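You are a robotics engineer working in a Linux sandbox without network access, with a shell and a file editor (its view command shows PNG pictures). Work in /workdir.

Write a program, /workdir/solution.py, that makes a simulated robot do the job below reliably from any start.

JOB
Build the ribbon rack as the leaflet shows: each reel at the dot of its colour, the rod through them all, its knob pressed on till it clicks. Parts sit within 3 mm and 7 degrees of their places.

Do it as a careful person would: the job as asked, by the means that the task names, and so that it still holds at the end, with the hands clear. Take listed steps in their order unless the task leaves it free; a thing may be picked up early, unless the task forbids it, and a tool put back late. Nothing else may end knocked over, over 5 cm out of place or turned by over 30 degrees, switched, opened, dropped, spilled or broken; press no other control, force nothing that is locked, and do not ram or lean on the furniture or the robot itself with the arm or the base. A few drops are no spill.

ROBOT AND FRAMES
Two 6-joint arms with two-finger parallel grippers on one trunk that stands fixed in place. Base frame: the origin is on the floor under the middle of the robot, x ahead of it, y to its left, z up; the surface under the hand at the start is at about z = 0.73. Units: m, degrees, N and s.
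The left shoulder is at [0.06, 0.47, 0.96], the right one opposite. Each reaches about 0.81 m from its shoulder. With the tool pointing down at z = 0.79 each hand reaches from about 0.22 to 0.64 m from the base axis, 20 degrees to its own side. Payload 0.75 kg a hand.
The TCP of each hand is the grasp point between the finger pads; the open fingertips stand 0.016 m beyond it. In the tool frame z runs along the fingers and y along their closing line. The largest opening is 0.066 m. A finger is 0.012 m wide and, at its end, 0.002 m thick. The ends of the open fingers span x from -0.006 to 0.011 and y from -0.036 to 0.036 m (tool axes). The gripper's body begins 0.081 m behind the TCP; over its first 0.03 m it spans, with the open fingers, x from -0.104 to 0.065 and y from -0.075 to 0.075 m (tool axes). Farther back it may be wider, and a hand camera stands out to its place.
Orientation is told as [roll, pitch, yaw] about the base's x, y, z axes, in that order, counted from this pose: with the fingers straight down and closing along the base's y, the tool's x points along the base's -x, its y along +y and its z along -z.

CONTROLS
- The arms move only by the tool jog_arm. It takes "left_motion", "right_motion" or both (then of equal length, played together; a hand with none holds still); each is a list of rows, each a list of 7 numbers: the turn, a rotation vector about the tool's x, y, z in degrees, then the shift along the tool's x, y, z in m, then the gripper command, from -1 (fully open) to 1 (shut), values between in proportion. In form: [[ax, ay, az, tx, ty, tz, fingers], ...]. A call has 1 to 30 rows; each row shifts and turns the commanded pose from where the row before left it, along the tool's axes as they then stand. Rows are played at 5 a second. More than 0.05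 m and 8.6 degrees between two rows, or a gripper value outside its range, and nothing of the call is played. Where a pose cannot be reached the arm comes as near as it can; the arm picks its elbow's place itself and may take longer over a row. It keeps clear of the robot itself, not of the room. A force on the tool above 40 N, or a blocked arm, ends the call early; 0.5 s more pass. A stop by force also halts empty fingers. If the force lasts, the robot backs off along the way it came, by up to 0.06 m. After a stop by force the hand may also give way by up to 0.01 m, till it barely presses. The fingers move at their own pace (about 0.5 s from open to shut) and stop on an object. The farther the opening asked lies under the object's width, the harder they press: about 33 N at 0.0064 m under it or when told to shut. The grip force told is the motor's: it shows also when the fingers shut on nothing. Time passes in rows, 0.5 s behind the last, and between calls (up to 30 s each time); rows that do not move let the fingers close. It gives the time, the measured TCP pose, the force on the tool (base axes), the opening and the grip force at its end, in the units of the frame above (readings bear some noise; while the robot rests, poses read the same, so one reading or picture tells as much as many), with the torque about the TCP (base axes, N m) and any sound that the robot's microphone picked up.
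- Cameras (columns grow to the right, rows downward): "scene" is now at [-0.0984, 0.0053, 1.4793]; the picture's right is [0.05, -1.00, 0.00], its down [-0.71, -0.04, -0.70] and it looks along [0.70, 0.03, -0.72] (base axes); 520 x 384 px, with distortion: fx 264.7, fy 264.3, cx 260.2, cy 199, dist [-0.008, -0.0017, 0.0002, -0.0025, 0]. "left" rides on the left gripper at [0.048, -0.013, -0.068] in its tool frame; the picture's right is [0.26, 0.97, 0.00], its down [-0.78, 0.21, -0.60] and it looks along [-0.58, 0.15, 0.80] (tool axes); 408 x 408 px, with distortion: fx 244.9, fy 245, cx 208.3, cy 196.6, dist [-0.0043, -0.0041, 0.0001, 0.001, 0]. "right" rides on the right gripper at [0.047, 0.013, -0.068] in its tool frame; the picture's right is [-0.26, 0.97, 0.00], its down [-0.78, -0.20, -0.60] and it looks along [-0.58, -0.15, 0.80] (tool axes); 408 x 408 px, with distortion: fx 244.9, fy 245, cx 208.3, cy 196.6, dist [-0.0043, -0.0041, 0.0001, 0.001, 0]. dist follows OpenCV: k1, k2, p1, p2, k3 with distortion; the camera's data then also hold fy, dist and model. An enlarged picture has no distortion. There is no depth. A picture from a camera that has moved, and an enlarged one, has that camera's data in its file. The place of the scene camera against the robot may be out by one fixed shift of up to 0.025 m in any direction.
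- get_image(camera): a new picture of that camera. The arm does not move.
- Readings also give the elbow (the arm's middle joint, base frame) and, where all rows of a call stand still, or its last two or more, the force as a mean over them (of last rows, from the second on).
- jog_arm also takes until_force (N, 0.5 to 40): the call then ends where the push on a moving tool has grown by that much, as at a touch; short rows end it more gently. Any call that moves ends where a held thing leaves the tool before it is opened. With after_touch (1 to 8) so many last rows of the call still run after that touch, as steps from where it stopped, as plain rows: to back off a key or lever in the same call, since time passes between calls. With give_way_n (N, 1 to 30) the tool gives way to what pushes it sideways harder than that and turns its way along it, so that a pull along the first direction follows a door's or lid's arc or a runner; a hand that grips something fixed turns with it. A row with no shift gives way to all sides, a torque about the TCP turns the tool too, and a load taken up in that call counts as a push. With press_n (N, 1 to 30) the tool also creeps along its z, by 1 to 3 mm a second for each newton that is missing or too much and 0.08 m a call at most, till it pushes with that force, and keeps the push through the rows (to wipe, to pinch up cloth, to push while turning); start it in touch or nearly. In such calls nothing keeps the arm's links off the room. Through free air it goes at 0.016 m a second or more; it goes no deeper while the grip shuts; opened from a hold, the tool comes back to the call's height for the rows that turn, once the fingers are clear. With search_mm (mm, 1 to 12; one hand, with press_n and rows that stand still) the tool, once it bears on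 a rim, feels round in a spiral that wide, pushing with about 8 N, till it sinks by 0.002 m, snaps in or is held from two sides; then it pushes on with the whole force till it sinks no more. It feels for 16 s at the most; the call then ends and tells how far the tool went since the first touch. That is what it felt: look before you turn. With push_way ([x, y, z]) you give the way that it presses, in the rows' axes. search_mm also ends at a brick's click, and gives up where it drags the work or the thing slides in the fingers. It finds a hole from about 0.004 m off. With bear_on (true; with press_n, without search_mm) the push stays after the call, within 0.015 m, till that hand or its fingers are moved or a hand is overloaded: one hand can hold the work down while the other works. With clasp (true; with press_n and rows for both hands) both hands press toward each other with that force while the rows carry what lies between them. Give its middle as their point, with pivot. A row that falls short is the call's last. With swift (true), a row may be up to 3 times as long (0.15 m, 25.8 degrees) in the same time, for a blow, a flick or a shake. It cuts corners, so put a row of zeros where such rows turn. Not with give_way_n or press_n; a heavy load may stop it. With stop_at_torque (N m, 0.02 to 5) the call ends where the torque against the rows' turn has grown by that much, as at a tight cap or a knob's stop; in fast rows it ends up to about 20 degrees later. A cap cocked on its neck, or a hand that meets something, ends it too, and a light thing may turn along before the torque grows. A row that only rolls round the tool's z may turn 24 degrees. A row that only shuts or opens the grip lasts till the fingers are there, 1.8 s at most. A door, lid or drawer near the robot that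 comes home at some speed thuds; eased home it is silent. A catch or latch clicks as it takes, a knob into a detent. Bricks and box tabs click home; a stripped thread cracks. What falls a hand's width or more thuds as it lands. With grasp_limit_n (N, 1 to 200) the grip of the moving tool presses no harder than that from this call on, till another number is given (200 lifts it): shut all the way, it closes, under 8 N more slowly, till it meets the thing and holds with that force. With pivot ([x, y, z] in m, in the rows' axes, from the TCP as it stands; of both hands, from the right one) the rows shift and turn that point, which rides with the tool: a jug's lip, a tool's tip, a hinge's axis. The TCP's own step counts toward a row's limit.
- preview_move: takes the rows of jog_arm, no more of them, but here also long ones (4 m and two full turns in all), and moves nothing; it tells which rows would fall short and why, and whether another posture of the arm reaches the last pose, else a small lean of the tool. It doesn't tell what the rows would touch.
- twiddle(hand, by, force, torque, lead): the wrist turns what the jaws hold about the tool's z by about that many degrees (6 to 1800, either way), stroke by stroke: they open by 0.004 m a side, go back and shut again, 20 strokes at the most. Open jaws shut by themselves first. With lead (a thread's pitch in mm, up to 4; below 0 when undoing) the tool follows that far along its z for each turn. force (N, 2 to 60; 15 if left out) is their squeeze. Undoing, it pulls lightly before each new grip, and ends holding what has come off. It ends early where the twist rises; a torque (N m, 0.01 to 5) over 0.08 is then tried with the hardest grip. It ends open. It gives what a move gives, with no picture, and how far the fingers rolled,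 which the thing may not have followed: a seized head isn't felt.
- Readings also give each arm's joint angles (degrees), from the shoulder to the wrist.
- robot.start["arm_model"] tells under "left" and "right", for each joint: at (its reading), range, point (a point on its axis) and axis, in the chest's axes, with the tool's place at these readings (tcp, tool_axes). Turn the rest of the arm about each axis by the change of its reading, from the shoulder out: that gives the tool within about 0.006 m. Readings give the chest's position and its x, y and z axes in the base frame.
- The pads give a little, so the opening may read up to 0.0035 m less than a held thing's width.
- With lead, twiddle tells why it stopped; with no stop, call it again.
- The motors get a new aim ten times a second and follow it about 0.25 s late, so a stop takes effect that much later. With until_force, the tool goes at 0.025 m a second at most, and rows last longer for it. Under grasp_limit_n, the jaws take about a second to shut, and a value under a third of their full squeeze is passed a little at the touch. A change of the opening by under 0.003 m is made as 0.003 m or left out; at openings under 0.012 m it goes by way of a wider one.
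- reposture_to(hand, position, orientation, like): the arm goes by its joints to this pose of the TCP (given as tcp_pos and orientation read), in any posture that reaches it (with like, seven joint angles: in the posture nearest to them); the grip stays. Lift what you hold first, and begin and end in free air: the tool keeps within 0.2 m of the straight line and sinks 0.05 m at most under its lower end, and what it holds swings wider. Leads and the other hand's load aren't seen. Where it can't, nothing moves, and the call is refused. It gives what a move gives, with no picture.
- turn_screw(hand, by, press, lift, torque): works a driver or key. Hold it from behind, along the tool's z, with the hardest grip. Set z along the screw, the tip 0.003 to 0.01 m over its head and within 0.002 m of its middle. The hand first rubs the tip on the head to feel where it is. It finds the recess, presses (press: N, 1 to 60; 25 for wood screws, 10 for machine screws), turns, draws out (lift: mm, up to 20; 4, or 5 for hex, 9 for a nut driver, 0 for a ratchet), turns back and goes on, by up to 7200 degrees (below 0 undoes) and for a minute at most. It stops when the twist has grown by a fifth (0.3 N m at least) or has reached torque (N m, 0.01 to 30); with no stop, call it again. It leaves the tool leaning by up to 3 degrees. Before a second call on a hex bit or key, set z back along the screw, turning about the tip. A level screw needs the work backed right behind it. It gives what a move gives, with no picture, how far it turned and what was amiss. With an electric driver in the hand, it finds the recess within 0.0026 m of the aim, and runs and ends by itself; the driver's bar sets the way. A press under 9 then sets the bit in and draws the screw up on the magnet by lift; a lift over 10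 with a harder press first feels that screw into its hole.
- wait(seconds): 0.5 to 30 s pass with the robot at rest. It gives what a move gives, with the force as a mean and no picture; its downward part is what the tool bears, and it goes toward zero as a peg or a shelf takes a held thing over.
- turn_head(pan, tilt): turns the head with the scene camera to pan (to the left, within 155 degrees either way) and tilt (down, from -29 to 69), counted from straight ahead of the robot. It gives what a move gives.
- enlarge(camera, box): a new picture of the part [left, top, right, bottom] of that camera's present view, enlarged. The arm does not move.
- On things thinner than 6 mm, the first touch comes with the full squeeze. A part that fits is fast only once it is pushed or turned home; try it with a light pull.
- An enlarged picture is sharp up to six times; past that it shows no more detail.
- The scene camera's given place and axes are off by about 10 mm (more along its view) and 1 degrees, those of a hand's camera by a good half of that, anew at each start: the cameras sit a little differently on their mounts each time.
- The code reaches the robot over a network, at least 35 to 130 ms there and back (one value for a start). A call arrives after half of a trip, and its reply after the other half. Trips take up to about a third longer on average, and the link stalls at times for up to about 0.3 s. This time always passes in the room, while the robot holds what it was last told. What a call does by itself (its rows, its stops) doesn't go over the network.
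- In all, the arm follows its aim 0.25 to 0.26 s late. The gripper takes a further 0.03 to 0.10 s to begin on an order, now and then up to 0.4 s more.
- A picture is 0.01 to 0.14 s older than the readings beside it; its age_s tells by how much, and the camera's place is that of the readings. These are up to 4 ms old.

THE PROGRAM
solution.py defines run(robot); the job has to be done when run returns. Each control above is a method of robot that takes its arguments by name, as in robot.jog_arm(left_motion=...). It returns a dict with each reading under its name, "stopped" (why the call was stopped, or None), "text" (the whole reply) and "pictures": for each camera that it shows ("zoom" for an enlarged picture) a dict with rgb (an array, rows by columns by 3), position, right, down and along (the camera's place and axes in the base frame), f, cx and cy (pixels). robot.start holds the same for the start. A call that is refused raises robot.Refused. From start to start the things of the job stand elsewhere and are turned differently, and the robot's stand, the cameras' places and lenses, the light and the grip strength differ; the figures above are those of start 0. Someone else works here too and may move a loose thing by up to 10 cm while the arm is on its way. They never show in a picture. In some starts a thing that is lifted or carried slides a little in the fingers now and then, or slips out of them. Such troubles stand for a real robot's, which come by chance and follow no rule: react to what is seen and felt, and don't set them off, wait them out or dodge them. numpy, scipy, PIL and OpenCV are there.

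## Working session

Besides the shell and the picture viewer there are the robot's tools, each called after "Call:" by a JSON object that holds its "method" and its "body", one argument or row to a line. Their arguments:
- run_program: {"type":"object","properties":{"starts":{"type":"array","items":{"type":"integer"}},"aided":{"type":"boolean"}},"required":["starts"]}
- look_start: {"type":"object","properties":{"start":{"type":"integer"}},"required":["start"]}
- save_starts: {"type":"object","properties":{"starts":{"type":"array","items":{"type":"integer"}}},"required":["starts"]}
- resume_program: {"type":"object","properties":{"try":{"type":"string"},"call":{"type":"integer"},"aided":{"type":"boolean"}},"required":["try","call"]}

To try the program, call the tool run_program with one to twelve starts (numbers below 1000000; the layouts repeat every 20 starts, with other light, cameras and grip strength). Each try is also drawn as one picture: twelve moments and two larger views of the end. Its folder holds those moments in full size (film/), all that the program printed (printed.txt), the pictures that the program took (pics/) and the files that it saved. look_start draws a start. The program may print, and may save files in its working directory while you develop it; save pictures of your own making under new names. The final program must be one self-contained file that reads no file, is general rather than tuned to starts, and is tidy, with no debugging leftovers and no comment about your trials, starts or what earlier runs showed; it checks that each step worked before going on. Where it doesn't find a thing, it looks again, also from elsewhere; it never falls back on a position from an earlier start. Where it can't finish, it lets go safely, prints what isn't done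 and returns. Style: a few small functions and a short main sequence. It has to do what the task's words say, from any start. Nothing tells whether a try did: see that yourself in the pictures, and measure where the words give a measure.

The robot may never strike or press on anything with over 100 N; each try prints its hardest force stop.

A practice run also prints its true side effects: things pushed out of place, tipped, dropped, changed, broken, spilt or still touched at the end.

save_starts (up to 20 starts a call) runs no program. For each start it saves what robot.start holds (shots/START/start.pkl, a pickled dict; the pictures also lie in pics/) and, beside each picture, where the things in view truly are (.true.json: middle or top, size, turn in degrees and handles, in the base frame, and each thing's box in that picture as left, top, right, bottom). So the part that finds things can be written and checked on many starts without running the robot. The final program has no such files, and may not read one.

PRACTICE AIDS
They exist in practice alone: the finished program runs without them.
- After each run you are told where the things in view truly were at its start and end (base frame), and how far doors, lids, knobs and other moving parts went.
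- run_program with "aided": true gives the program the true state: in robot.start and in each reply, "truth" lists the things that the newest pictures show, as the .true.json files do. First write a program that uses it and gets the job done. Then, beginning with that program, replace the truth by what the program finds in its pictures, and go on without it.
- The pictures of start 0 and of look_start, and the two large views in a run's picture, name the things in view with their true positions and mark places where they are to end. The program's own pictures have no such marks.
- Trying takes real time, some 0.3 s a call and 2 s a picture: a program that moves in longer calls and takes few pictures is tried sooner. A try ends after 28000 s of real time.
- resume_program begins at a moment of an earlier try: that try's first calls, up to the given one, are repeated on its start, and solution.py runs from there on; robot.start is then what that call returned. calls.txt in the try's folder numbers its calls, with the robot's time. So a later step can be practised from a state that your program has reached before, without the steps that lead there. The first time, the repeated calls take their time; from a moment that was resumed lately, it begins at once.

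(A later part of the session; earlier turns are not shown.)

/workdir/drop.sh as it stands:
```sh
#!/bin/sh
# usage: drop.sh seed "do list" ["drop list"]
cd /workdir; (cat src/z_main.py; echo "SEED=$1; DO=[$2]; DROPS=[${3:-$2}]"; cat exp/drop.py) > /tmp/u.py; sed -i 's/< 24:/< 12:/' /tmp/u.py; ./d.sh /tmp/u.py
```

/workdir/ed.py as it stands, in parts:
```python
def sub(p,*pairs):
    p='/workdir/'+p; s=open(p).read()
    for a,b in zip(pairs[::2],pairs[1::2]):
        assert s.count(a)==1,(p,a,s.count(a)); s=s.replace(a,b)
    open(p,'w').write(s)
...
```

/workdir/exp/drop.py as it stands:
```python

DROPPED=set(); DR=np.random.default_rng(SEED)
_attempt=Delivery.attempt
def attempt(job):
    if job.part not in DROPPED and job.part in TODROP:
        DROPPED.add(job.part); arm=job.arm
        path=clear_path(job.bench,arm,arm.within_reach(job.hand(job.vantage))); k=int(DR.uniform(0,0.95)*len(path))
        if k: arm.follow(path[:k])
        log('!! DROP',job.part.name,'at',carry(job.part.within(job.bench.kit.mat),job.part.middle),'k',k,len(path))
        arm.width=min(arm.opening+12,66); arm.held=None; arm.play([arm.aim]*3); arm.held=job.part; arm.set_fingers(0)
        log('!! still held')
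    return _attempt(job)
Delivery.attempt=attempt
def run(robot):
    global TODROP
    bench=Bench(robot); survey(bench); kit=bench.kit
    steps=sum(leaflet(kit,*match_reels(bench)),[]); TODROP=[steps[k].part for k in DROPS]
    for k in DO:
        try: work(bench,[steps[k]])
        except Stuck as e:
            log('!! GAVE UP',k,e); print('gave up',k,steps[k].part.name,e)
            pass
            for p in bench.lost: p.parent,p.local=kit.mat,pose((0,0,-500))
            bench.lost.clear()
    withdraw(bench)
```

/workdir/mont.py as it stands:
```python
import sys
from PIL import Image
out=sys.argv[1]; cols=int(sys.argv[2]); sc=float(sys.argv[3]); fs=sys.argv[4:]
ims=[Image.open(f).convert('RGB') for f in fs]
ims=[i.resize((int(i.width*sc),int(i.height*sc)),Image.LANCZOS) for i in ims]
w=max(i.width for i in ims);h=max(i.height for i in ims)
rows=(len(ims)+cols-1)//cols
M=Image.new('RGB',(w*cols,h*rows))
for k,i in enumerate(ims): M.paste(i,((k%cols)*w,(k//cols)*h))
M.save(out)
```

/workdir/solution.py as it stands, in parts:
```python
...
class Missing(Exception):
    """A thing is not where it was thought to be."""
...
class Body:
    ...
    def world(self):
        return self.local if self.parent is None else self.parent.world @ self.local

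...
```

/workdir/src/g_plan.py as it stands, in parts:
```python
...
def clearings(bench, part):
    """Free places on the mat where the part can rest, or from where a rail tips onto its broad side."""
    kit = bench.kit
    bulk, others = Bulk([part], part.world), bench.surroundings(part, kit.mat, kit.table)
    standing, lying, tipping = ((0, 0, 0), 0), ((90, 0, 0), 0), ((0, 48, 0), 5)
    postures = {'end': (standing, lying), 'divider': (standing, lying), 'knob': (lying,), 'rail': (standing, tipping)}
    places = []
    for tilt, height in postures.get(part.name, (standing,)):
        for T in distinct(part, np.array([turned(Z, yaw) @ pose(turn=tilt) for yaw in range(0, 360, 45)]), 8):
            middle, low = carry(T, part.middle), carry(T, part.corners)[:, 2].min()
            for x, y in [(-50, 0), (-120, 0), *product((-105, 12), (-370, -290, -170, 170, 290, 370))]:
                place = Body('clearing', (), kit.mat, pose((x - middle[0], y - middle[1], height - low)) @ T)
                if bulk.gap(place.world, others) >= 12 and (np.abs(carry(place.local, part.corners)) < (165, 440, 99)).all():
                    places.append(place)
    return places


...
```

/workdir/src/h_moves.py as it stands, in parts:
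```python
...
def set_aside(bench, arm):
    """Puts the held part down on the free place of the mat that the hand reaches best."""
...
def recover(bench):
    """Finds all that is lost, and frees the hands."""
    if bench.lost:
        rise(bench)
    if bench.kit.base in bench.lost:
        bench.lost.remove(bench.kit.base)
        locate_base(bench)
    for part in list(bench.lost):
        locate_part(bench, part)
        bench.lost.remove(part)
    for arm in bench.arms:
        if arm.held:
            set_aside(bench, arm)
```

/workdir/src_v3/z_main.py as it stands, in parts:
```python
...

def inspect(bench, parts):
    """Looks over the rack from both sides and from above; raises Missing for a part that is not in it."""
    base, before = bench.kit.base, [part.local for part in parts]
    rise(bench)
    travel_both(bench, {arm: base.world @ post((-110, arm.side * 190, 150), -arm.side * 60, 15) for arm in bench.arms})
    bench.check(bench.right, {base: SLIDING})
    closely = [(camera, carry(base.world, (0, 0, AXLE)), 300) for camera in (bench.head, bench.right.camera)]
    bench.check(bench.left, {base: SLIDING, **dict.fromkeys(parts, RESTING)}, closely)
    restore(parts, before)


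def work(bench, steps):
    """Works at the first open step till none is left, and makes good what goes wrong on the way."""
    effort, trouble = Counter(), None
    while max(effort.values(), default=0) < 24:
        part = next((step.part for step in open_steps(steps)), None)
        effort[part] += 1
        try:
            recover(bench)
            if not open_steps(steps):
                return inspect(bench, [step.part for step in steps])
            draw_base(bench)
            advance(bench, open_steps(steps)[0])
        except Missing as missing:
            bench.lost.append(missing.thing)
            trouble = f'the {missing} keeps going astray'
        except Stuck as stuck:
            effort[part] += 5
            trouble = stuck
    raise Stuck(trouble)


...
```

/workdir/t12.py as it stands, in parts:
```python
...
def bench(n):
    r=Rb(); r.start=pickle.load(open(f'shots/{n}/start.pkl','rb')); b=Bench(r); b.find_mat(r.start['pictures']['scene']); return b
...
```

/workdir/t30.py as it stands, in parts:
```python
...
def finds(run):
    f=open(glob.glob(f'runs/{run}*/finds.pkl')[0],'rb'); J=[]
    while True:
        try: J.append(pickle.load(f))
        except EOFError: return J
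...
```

```bash
cd /workdir && python3 - <<'E'
from ed import *
sub('src/g_plan.py',"""'knob': (lying,), 'rail': (standing, tipping)}""","""'knob': (lying,),
                'rail': (tipping if abs(part.world[2, 0]) > 0.7 else standing,)}""")
sub('src/h_moves.py','''    """Finds all that is lost, and frees the hands."""''','''    """Finds all that is lost. A part that is still held is put down and then sought anew."""''',
'''        if arm.held:
            set_aside(bench, arm)
''','''        if part := arm.held:
            set_aside(bench, arm)
            raise Missing(part)
''')
sub('src/z_main.py','''    effort, trouble = Counter(), None
''','''    parts, effort, trouble = [step.part for step in steps], Counter(), None
''','''inspect(bench, [step.part for step in steps])''','''inspect(bench, parts)''',
'''bench.lost.append(missing.thing)''','''bench.lost.append(missing.thing if missing.thing in parts else bench.kit.base)''')
E
./drop.sh 5 "0,1,2,3,4,5,6,7,8,9,10,11,12,13,14,15,16" "0,1,2,4,6,7,9,12,13,14,15,16"; grep -n "< 12" solution.py
```

```text
1680:    while max(effort.values(), default=0) < 12:
```

Call:
{"method": "run_program", "body": {
  "starts": [30],
  "aided": true
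}}

```text
start 30: the program ran to its end; ended at 2448 s after 1561 calls; force stops 0; side effects: none; picture: runs/034_start30/film.png
truly, at the start (base frame, m): ribbon rack base middle [0.479, -0.012, 0.759], turned -89.0 degrees; rack end middle [0.358, -0.264, 0.766], turned -89.0 degrees; rack end middle [0.359, -0.354, 0.766], turned -89.0 degrees; rack divider middle [0.522, -0.212, 0.766], turned -89.0 degrees; rack divider middle [0.523, -0.26, 0.766], turned -89.0 degrees; rack divider middle [0.523, -0.308, 0.766], turned -89.0 degrees; rack divider middle [0.524, -0.356, 0.766], turned -89.0 degrees; rack divider middle [0.525, -0.404, 0.766], turned -89.0 degrees; ribbon reel middle [0.378, 0.291, 0.767], turned 1.0 degrees; ribbon reel middle [0.504, 0.218, 0.767], turned 1.0 degrees; ribbon reel middle [0.377, 0.366, 0.767], turned 1.0 degrees; ribbon reel middle [0.502, 0.368, 0.767], turned 1.0 degrees; ribbon reel middle [0.379, 0.216, 0.767], turned 1.0 degrees; ribbon reel middle [0.503, 0.293, 0.767], turned 1.0 degrees; reel rod middle [0.373, -0.015, 0.755], turned -179.0 degrees; guide rail middle [0.326, -0.015, 0.75], turned -89.0 degrees
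truly, at the end (base frame, m): ribbon rack base middle [0.479, -0.013, 0.759], turned -89.0 degrees; rack end middle [0.576, -0.067, 0.757], turned -12.0 degrees; rack end middle [0.48, -0.115, 0.786], turned -89.0 degrees; rack divider middle [0.609, -0.086, 0.745], turned -12.0 degrees; rack divider middle [0.479, 0.021, 0.786], turned -89.0 degrees; rack divider middle [0.479, -0.013, 0.786], turned -89.0 degrees; rack divider middle [0.479, -0.047, 0.786], turned -89.0 degrees; rack divider middle [0.48, -0.081, 0.786], turned -89.0 degrees; ribbon reel middle [0.478, 0.074, 0.799], turned -179.0 degrees; ribbon reel middle [0.478, 0.039, 0.799], turned 1.0 degrees; ribbon reel middle [0.479, 0.005, 0.799], turned -179.0 degrees; ribbon reel middle [0.48, -0.03, 0.799], turned 1.0 degrees; ribbon reel middle [0.48, -0.064, 0.799], turned 1.0 degrees; ribbon reel middle [0.48, -0.096, 0.799], turned 0.0 degrees; reel rod middle [0.479, -0.014, 0.798], turned -180.0 degrees; guide rail middle [0.551, -0.014, 0.77], turned -92.0 degrees
gave up 0 end the end was not found
gave up 2 divider the divider was not found
gave up 15 rail no hand can bring the rail to its place
```

```bash
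cd /workdir && grep -E "DROP|confirm|GAVE|^plan|!! (put|grasp|plan|insp|set)|snap|reach" runs/034*/log.txt | sed -e 's/  */ /g' -e 's/across//' | cut -c1-125
```

```text
plan c30 39s end cost 8.3 right tilt 35  6 at [-6.9 0.0 44.7] -> base [ 0.0 0.0 20.0 0.0 0.0 0.0]
!! DROP end at [ 54.7 -39.0 147.0] k 35 47
!! put c48 70s Missing end
 s017 confirm 94s 0.31 (0.45 197) mat [ 157.9 -74.2 6.0 25.6 -64.0 -112.7] [566.1 -57.0 759.7]
 s021 confirm 141s 0.25 (0.24 251) mat [163.1 -67.5 8.7 -52.7 -31.1 54.6] [568.2 -53.7 761.7]
 s025 confirm 202s -0.05 (0.06 328) mat [147.3 -32.4 34.8 101.6 24.3 -20.9] [572.0 -56.1 767.5]
 s029 confirm 264s 0.18 (0.24 137) mat [144.6 -38.2 47.4 40.7 126.8 -77.9] [572.8 -60.1 775.2]
 s033 confirm 293s 0.22 (0.25 208) mat [ 151.2 -84.4 10.7 10.8 -89.9 -127.6] [567.5 -58.4 759.4]
 s037 confirm 338s 0.21 (0.20 216) mat [122.0 -47.7 30.4 108.7 44.0 37.9] [566.8 -60.6 758.5]
 s041 confirm 397s 0.19 (0.17 218) mat [135.3 -34.6 23.7 104.1 30.0 16.7] [572.8 -54.7 754.5]
 s045 confirm 455s 0.21 (0.14 214) mat [113.7 -60.1 25.3 -52.4 111.0 -66.8] [561.7 -69.2 754.6]
!! GAVE UP 0 the end was not found
plan c134 455s end cost 4.9 right tilt 19  6 at [-2.8 0.0 46.0] -> base [ 0.0 -102.0 20.0 0.0 0.0 0.0]
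!! DROP end at [ 49.4 -146.2 102.7] k 29 38
!! put c151 495s Missing end
 s053 confirm 517s 0.85 (0.82 518) mat [ 65.9 -145.0 2.9 72.7 4.1 5.3] [ 496.1 -169.5 749.9]
plan c162 520s end cost 19.2 right tilt 78  44 at [ -0.0 -14.4 38.9] -> mat [-105.0 -197.0 3.0 0.0 127.3 127.3]
plan c194 574s end cost 21.5 right tilt 90  11 at [ 37.8 -14.4 18.3] -> mat [-105.0 -197.0 3.0 0.0 127.3 127.3]
plan c218 608s end cost 21.6 right tilt 90  11 at [ 37.8 -14.4 18.3] -> mat [-105.0 -197.0 3.0 0.0 127.3 127.3]
plan c243 641s end cost 21.8 right tilt 90  11 at [ 37.8 -14.4 18.3] -> mat [-105.0 -197.0 3.0 0.0 127.3 127.3]
plan c272 673s end cost 21.8 right tilt 90  11 at [ 37.8 -14.4 18.3] -> mat [-105.0 -197.0 3.0 0.0 127.3 127.3]
plan c298 705s end cost 10.5 right tilt 52  44 at [ 0.0 15.2 49.3] -> mat [ 12.0 -290.0 0.0 0.0 0.0 90.0]
plan c330 754s end cost 2.7 right tilt 27  6 at [-5.0 0.0 45.4] -> base [ 0.0 -102.0 20.0 0.0 0.0 0.0]
plan c370 817s divider cost 8.3 right tilt 50  6 at [-10.5 0.0 42.4] -> base [ 0.0 0.0 20.0 0.0 0.0 0.0]
!! DROP divider at [ 103.7 -115.8 123.9] k 8 17
!! put c388 842s Missing divider
 s119 confirm 864s 0.17 (0.18 141) mat [ 166.6 -44.2 18.8 -18.2 -131.1 100.9] [583.6 -66.2 751.1]
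 s123 confirm 908s 0.17 (0.20 130) mat [153.5 -50.1 13.4 -14.3 88.0 -89.2] [597.7 -65.8 758.0]
 s127 confirm 962s 0.13 (0.22 177) mat [156.2 -53.4 8.3 -42.3 94.4 -97.7] [602.5 -67.4 748.7]
 s131 confirm 1015s 0.19 (0.21 183) mat [ 180.8 -43.9 8.4 -24.8 -108.0 103.5] [591.4 -63.6 747.3]
 s135 confirm 1041s 0.17 (0.27 146) mat [153.8 -81.9 5.8 -73.3 19.7 -28.2] [592.8 -56.8 751.8]
 s139 confirm 1083s 0.16 (0.30 176) mat [151.1 -80.2 7.9 -82.2 49.7 -42.1] [599.6 -63.2 745.4]
 s143 confirm 1138s 0.18 (0.23 232) mat [168.0 -38.7 16.0 99.7 2.7 -15.7] [589.2 -62.1 750.7]
 s147 confirm 1193s 0.20 (0.20 153) mat [163.2 -39.4 14.6 -13.8 116.8 -99.0] [600.7 -60.4 750.6]
!! GAVE UP 2 the divider was not found
plan c474 1194s divider cost 5.3 right tilt 50  6 at [-10.5 0.0 42.4] -> base [ 0.0 34.0 20.0 0.0 0.0 0.0]
plan c515 1265s divider cost 5.2 right tilt 19  6 at [-2.8 0.0 46.0] -> base [ 0.0 0.0 20.0 0.0 0.0 0.0]
!! DROP divider at [ 97.0 -282.6 97.1] k 5 21
!! put c536 1292s Missing divider
 s165 confirm 1312s 0.64 (0.86 279) mat [ 98.1 -283.0 10.5 -0.9 -0.4 179.6] [ 527.3 -281.5 776.5]
plan c547 1313s divider cost 5.0 right tilt 50  6 at [-10.5 0.0 42.4] -> base [ 0.0 0.0 20.0 0.0 0.0 0.0]
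plan c587 1380s divider cost 4.5 right tilt 19  6 at [-2.8 0.0 46.0] -> base [ 0.0 -34.0 20.0 0.0 0.0 0.0]
plan c634 1451s divider cost 4.0 right tilt 10  6 at [-0.0 0.0 46.2] -> base [ 0.0 -68.0 20.0 0.0 0.0 0.0]
!! DROP divider at [ 93.5 -392.0 76.7] k 1 22
!! put c655 1473s Missing divider
 s193 confirm 1494s 0.59 (0.83 149) mat [ 94.2 -392.1 0.1 -0.1 0.3 0.0] [ 525.8 -390.4 766.1]
 s197 confirm 1538s 0.55 (0.81 160) mat [ 94.1 -392.1 0.2 0.1 0.4 0.5] [ 525.8 -390.5 766.2]
plan c679 1538s divider cost 4.0 right tilt 10  6 at [-0.0 0.0 46.2] -> base [ 0.0 -68.0 20.0 0.0 0.0 0.0]
plan c721 1612s reel cost 6.9 left tilt 32  54 at [0.0 6.6 5.3] -> base [ 0.0 -85.0 60.0 0.0 0.0 0.0]
!! DROP reel at [103.0 253.8 119.8] k 9 27
!! put c740 1635s Missing reel
 s215 confirm 1656s 0.74 (0.83 466) mat [104.4 256.6 28.1 69.6 -4.0 159.8] [524.0 258.3 767.1]
plan c751 1657s reel cost 6.4 left tilt 32  54 at [-0.0 -1.9 8.3] -> base [ 0.0 -85.0 60.0 0.0 0.0 0.0]
plan c797 1721s reel cost 5.0 left tilt 24  54 at [-0.0 -0.7 8.4] -> base [ 0.0 -51.0 60.0 0.0 0.0 0.0]
plan c844 1792s reel cost 3.7 left tilt 24  54 at [-0.0 -0.7 8.4] -> base [ 0.0 -17.0 60.0 0.0 0.0 0.0]
!! DROP reel at [103.4 272.4 96.7] k 16 43
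!! put c866 1821s Missing reel
 s245 confirm 1843s 0.77 (0.78 635) mat [ 89.5 277.5 28.1 128.5 -47.1 80.8] [508.7 278.9 767.1]
plan c879 1844s reel cost 4.0 left tilt 24  54 at [-0.0 -0.7 8.4] -> base [ 0.0 -17.0 60.0 0.0 0.0 0.0]
plan c925 1911s reel cost 3.2 left tilt 15  54 at [0.0 0.5 8.5] -> base [ 0.0 17.0 60.0 0.0 0.0 0.0]
plan c974 1979s reel cost 3.0 left tilt 15  54 at [0.0 0.5 8.5] -> base [ 0.0 51.0 60.0 0.0 0.0 0.0]
plan c1021 2036s reel cost 2.6 left tilt 15  54 at [0.0 0.5 8.5] -> base [ 0.0 85.0 60.0 0.0 0.0 0.0]
!! DROP reel at [-41.5 305.7 73.9] k 1 37
!! put c1039 2062s Missing reel
 s286 confirm 2082s 0.83 (0.89 702) mat [ -39.0 305.5 28.1 -173.5 0.8 46.9] [379.7 304.6 767.1]
plan c1052 2082s reel cost 2.6 left tilt 15  54 at [0.0 0.5 8.5] -> base [ 0.0 85.0 60.0 0.0 0.0 0.0]
plan c1098 2153s rod cost 2.9 right tilt 25  22 at [ -0.0 -116.3 9.3] -> base [ 0.0 -1.0 59.0 0.0 0.0 0.0]
!! DROP rod at [-52.9 -0.7 68.7] k 1 22
!! put c1114 2180s Missing rod
 s305 confirm 2205s 0.78 (0.71 595) mat [ -21.9 -1.4 8.3 1.3 -130.8 3.3] [402.4 -1.9 747.3]
plan c1127 2207s rod cost 8.2 right tilt 0  7 at [ 0.0 -27.2 13.5] -> mat [-50.4 -0.5 16.0 0.0 0.0 0.0]
plan c1160 2262s rod cost 2.8 right tilt 25  22 at [ -0.0 -116.3 9.3] -> base [ 0.0 -1.0 59.0 0.0 0.0 0.0]
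plan c1234 2433s knob cost 5.3 left tilt 40  22 at [-0.0 7.2 11.8] -> base [ 0.0 116.0 59.0 0.0 0.0 0.0]
!! DROP knob at [ 47.7 155.8 75.2] k 9 10
!! put c1251 2459s Missing knob
 s341 confirm 2484s 0.78 (0.92 176) mat [ 47.9 155.9 11.1 -0.3 -170.9 -0.4] [469.3 156.5 750.1]
plan c1264 2484s knob cost 2.9 left tilt 45  22 at [-0.0 8.2 11.2] -> base [ 0.0 116.0 59.0 0.0 0.0 0.0]
 TEXT 1312 heard: snap
 both c1312 [0.5, 22.7, 1.0] [-0.5, -22.4, 2.3] snap None
plan c1329 2624s rail cost 6.2 left tilt 14  12 at [ -0.0 -105.9 14.0] -> base [50.0 0.0 48.0 0.0 0.0 0.0]
!! DROP rail at [ 52.6 -15.3 114.9] k 10 17
!! put c1348 2651s Missing rail
 s361 confirm 2675s 0.79 (0.75 500) mat [ 13.6 -14.1 45.0 127.5 -4.9 -124.0] [438.1 -14.0 784.0]
plan c1359 2677s rail cost 14.9 right tilt 90  8 at [ 13.0 -75.2 0.0] -> mat [ 12.0 -290.0 12.1 -73.2 0.0 164.4]
!! put c1391 2740s Missing rail
 s373 confirm 2765s 0.95 (0.99 547) mat [ 14.7 -289.1 4.2 0.7 -0.1 178.9] [ 444.2 -289.0 743.2]
plan c1404 2767s rail cost 5.8 right tilt 25  12 at [ -0.0 -108.5 14.1] -> base [50.0 0.0 48.0 0.0 0.0 0.0]
!! inspect c1452 2887s Missing rail
 s388 confirm 2911s 0.28 (0.63 250) mat [138.8 -38.9 23.2 129.7 9.9 122.4] [563.8 -36.5 762.2]
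 s392 confirm 2957s 0.39 (0.40 396) mat [ 139.2 -4.5 18.0 -139.9 -11.2 -111.3] [563.6 -2.1 757.0]
 s396 confirm 3014s 0.79 (0.79 370) mat [127.4 -2.3 30.8 36.5 17.5 169.6] [551.7 -0.2 769.8]
!! plan c1485 3015s Stuck no hand can bring the rail to its place
!! plan c1485 3017s Stuck no hand can bring the rail to its place
!! plan c1485 3018s Stuck no hand can bring the rail to its place
!! GAVE UP 15 no hand can bring the rail to its place
plan c1485 3019s rail cost 3.9 right tilt 14  12 at [ -0.0 -40.9 14.0] -> base [-50.0 0.0 48.0 0.0 0.0 0.0]
!! DROP rail at [-124.6 3.6 59.3] k 2 9
!! put c1503 3053s Missing rail
 s404 confirm 3075s 0.95 (0.99 500) mat [-124.1 3.7 4.1 -180.0 -0.6 -0.0] [300.2 1.3 743.1]
plan c1516 3075s rail cost 6.1 left tilt 0  12 at [ 0.0 -75.2 13.0] -> base [-50.0 0.0 48.0 0.0 0.0 0.0]
```

```bash
cd /workdir && python3 mont.py pics/m1.png 1 0.72 runs/034*/s017* runs/034*/s021* runs/034*/s025*; python3 -c "
from t30 import *
for f in finds('034')[:1]: print([t for t in f['truth'] if 'end' in t['name']][0])"; awk '/^plan c162/{p=1} /^plan c243/{exit} p' runs/034*/log.txt | cut -c1-170
```

```text
{'name': 'rack end', 'centre': [0.571, -0.07, 0.758], 'size': [0.006, 0.116, 0.054], 'yaw': -24.0, 'tilt': 103, 'foot_top_z': [0.723, 0.794]}
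plan c162 520s end cost 19.2 right tilt 78 across 44 at [ -0.0 -14.4  38.9] -> mat [-105.0 -197.0    3.0    0.0  127.3  127.3]
  s054 c165 grasp l 0.90 | hand 1.2/0.4 | base 0.3/0.1 (0.96 420)
  s055 c166 grasp r 0.88 | hand 0.9/0.1 | end 0.8/0.3 (0.73 183) | base 0.7/0.1 (1.00 65)
  s056 c168 grasp r 0.91 | hand 0.3/0.1 | end 0.4/0.5 (0.79 195) | base 0.0/0.0 (1.00 62)
grasp c173 539s end open 43.1 grip err [-0.5  1.0  0.9 -0.3  0.1  0.0]
  s057 c174 take r 0.86 | hand 0.4/0.1 | end 0.6/0.4 (0.72 220) | base 0.1/0.0 (1.00 47)
  s058 c181 attempt r 0.92 | hand 0.9/0.4 | grasp 0.4/0.3 (0.85 263) | base 0.2/0.1 (0.93 27) miss [ 1.0 -3.0 47.5  0.2  0.2  0.2]
  s059 c184 lower_on_mat r 0.83 | hand 0.4/0.1 | grasp 0.2/0.3 (0.88 221) | base 0.1/0.0 (0.75 4) miss [-1.2 -3.5 12.5  0.4 -0.2  0.2]
  s060 c190 lower_on_mat r 0.78 | hand 0.4/0.1 | grasp 0.1/0.1 (0.89 219) | base 0.0/0.0 (0.00 0) miss [ 0.6 -0.4 -0.2 -0.1  0.2 -0.0]
  s061 c194 put r 0.86 | hand 0.3/0.0 | end 0.3/0.3 (0.83 219) | base 0.0/0.0 (1.00 25)
put c194 572s [('end', array([-0.5, -0.5, -0.5,  0.1,  0.3, -0.2]))] base [55.3 -0.0 -0.0]
plan c194 574s end cost 21.5 right tilt 90 across 11 at [ 37.8 -14.4  18.3] -> mat [-105.0 -197.0    3.0    0.0  127.3  127.3]
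  s062 c196 grasp l 0.91 | hand 0.3/0.1 | base 0.5/0.0 (0.97 425)
  s063 c197 grasp r 0.89 | hand 1.0/0.3 | end 0.4/0.2 (0.92 108) | base 0.3/0.1 (0.95 20)
  s064 c199 grasp r 0.94 | hand 0.3/0.1 | end 0.1/0.1 (0.94 117) | base 0.0/0.0 (0.00 0)
grasp c202 585s end open 10.8 grip err [ 0.0 -0.6 -0.0  0.3  0.0 -0.1]
  s065 c203 take r 0.92 | hand 0.4/0.2 | end 0.6/0.5 (0.89 114) | base 0.0/0.0 (0.00 0)
  s066 c207 attempt r 0.91 | hand 0.3/0.2 | grasp 0.1/0.2 (0.90 230) | base 0.0/0.1 (0.91 157) miss [-0.1  1.1 45.6  0.0 -0.1  0.1]
  s067 c210 lower_on_mat r 0.91 | hand 0.3/0.2 | grasp 0.1/0.2 (0.91 118) | base 0.0/0.0 (0.00 0) miss [ 0.3  0.9 13.9  0.2  0.2 -0.3]
  s068 c214 lower_on_mat r 0.90 | hand 0.2/0.0 | grasp 0.1/0.1 (0.91 117) | base 0.0/0.0 (0.00 0) miss [ 0.1  0.9 -0.5 -0.2 -0.1  0.1]
  s069 c218 put r 0.94 | hand 0.3/0.3 | end 0.5/0.5 (0.96 127) | base 0.0/0.0 (0.00 0)
put c218 606s [('end', array([-0.5, -0.7,  0.9, -0.1,  0.1, -0.4]))] base [55.4  0.2 -0.0]
plan c218 608s end cost 21.6 right tilt 90 across 11 at [ 37.8 -14.4  18.3] -> mat [-105.0 -197.0    3.0    0.0  127.3  127.3]
  s070 c220 grasp l 0.90 | hand 0.2/0.1 | base 0.3/0.0 (0.98 430)
  s071 c221 grasp r 0.90 | hand 0.2/0.1 | end 0.2/0.3 (0.94 109) | base 0.3/0.1 (0.95 19)
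  s072 c223 grasp r 0.95 | hand 0.2/0.0 | end 0.1/0.0 (0.96 116) | base 0.0/0.0 (0.00 0)
grasp c227 617s end open 10.8 grip err [ 0.2 -0.7  0.9  0.2  0.0  0.1]
  s073 c228 take r 0.92 | hand 0.4/0.1 | end 0.5/0.4 (0.91 112) | base 0.0/0.0 (0.00 0)
  s074 c232 attempt r 0.92 | hand 0.2/0.2 | grasp 0.1/0.2 (0.91 233) | base 0.1/0.1 (0.91 157) miss [ 0.3 -0.2 46.0 -0.2 -0.0  0.2]
  s075 c235 lower_on_mat r 0.92 | hand 0.3/0.3 | grasp 0.1/0.2 (0.90 121) | base 0.0/0.0 (0.00 0) miss [ 0.8 -1.8 13.9  0.6 -0.0 -0.2]
  s076 c239 lower_on_mat r 0.91 | hand 0.2/0.1 | grasp 0.0/0.1 (0.92 114) | base 0.0/0.0 (0.00 0) miss [ 0.4  1.0 -0.7 -0.2 -0.2 -0.1]
  s077 c243 put r 0.93 | hand 0.2/0.1 | end 0.3/0.4 (0.97 129) | base 0.0/0.0 (0.00 0)
put c243 639s [('end', array([-0.1, -0.8,  1.2, -0.2, -0.1, -0.4]))] base [55.4  0.2 -0.0]
```

View /workdir/pics/m1.png

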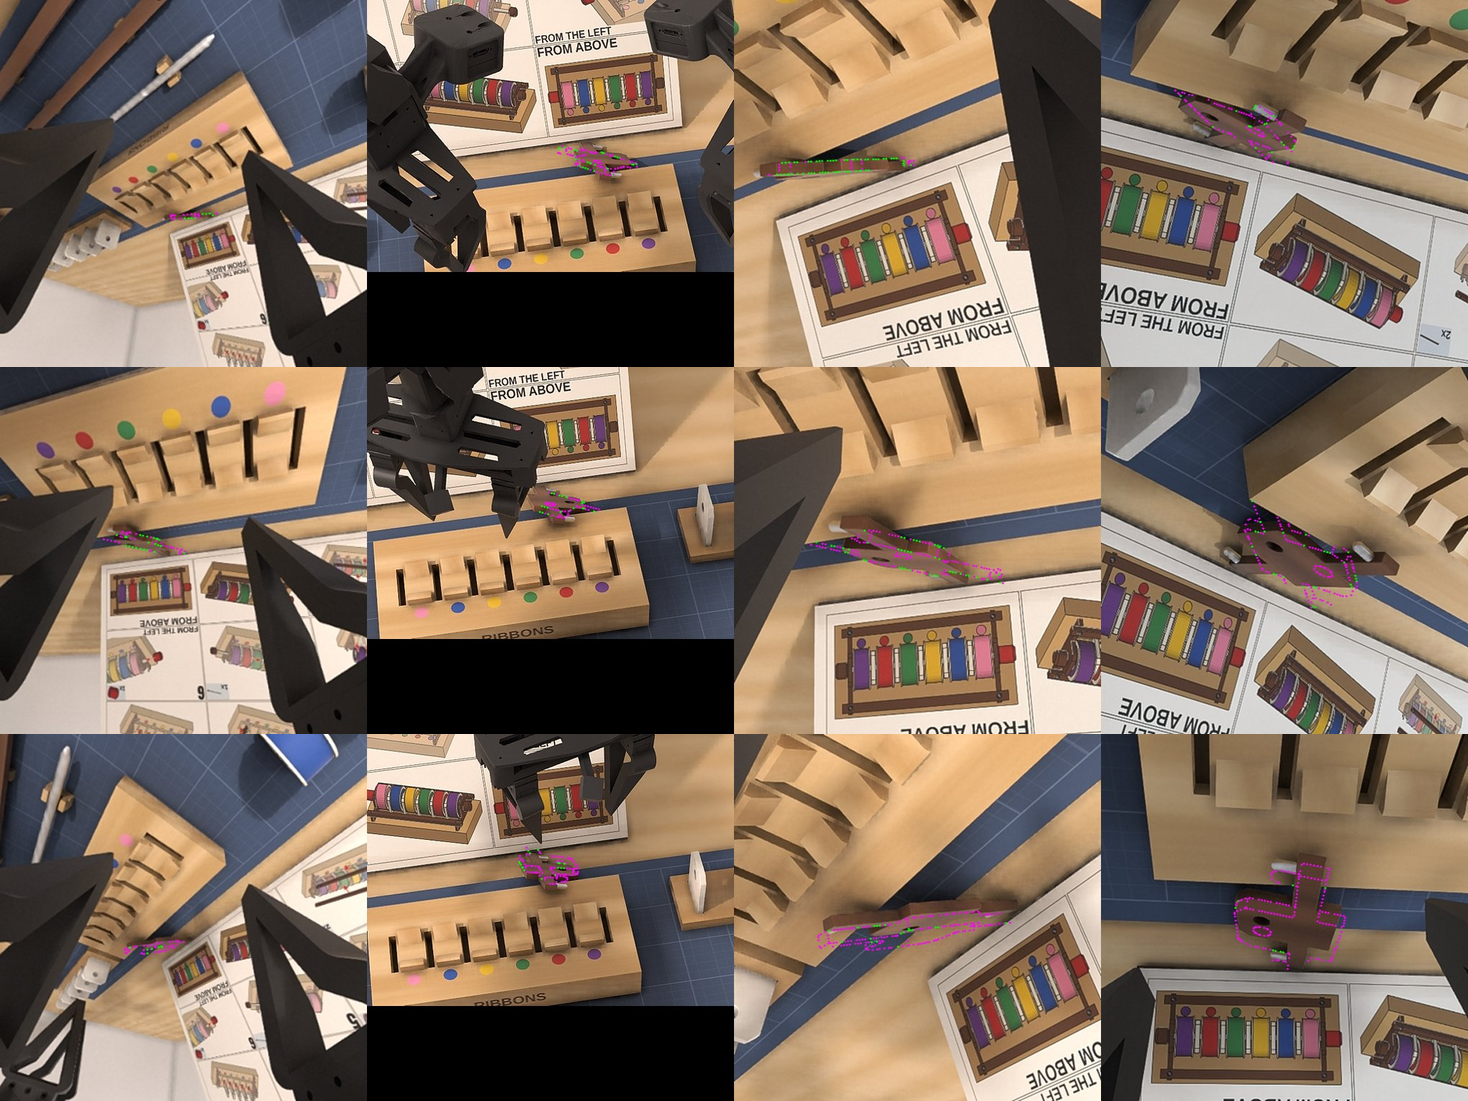

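```bash
cd /workdir && wc -l src/* && cat build.sh d.sh drop.sh sum.sh
```

```text
  101 src/a_head.py
  140 src/b_shapes.py
  184 src/c_kit.py
  280 src/d_vision.py
  234 src/e_arm.py
  181 src/f_eyes.py
   93 src/g_plan.py
  366 src/h_moves.py
  140 src/z_main.py
 1719 total
#!/bin/sh
# usage: build.sh [tail file]  (default: src/z_main.py)
cd /workdir; cat src/[a-y]_*.py ${1:-src/z_main.py} > solution.py; python3 -m py_compile solution.py
#!/bin/sh
cd /workdir; cat ${1:-src/z_main.py} exp/debug.py > /tmp/t.py; ./build.sh /tmp/t.py
#!/bin/sh
# usage: drop.sh seed "do list" ["drop list"]
cd /workdir; (cat src/z_main.py; echo "SEED=$1; DO=[$2]; DROPS=[${3:-$2}]"; cat exp/drop.py) > /tmp/u.py; sed -i 's/< 24:/< 12:/' /tmp/u.py; ./d.sh /tmp/u.py
#!/bin/sh
# compact summary of debug logs
for r in "$@"; do for d in /workdir/runs/$r*; do echo "== $(basename $d)"; cat $d/printed.txt; awk '
/^plan/{pl=pl" "substr($4,1,3)substr($7,1,1); if($0~/-> mat/)pl=pl"m"} /^  s.* attempt /{a++} /^put/{if(a>1)pl=pl"*"a; a=0}
/^!!|TEXT|^END|^locate|^set_aside|False|Traceback|Error/&&!/^match/{if(pl!="")print "  ",pl; pl=""; k=$1 $2 $5 $6 ($2=="DROP"||$1=="locate_part"?$4 $NF:""); if(++seen[k]<=3||$1=="END")print substr($0,1,150); else skipped++} END{if(skipped)print "(" skipped " repeats)"}' $d/log.txt | uniq | head -${N:-30}; done; done
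```

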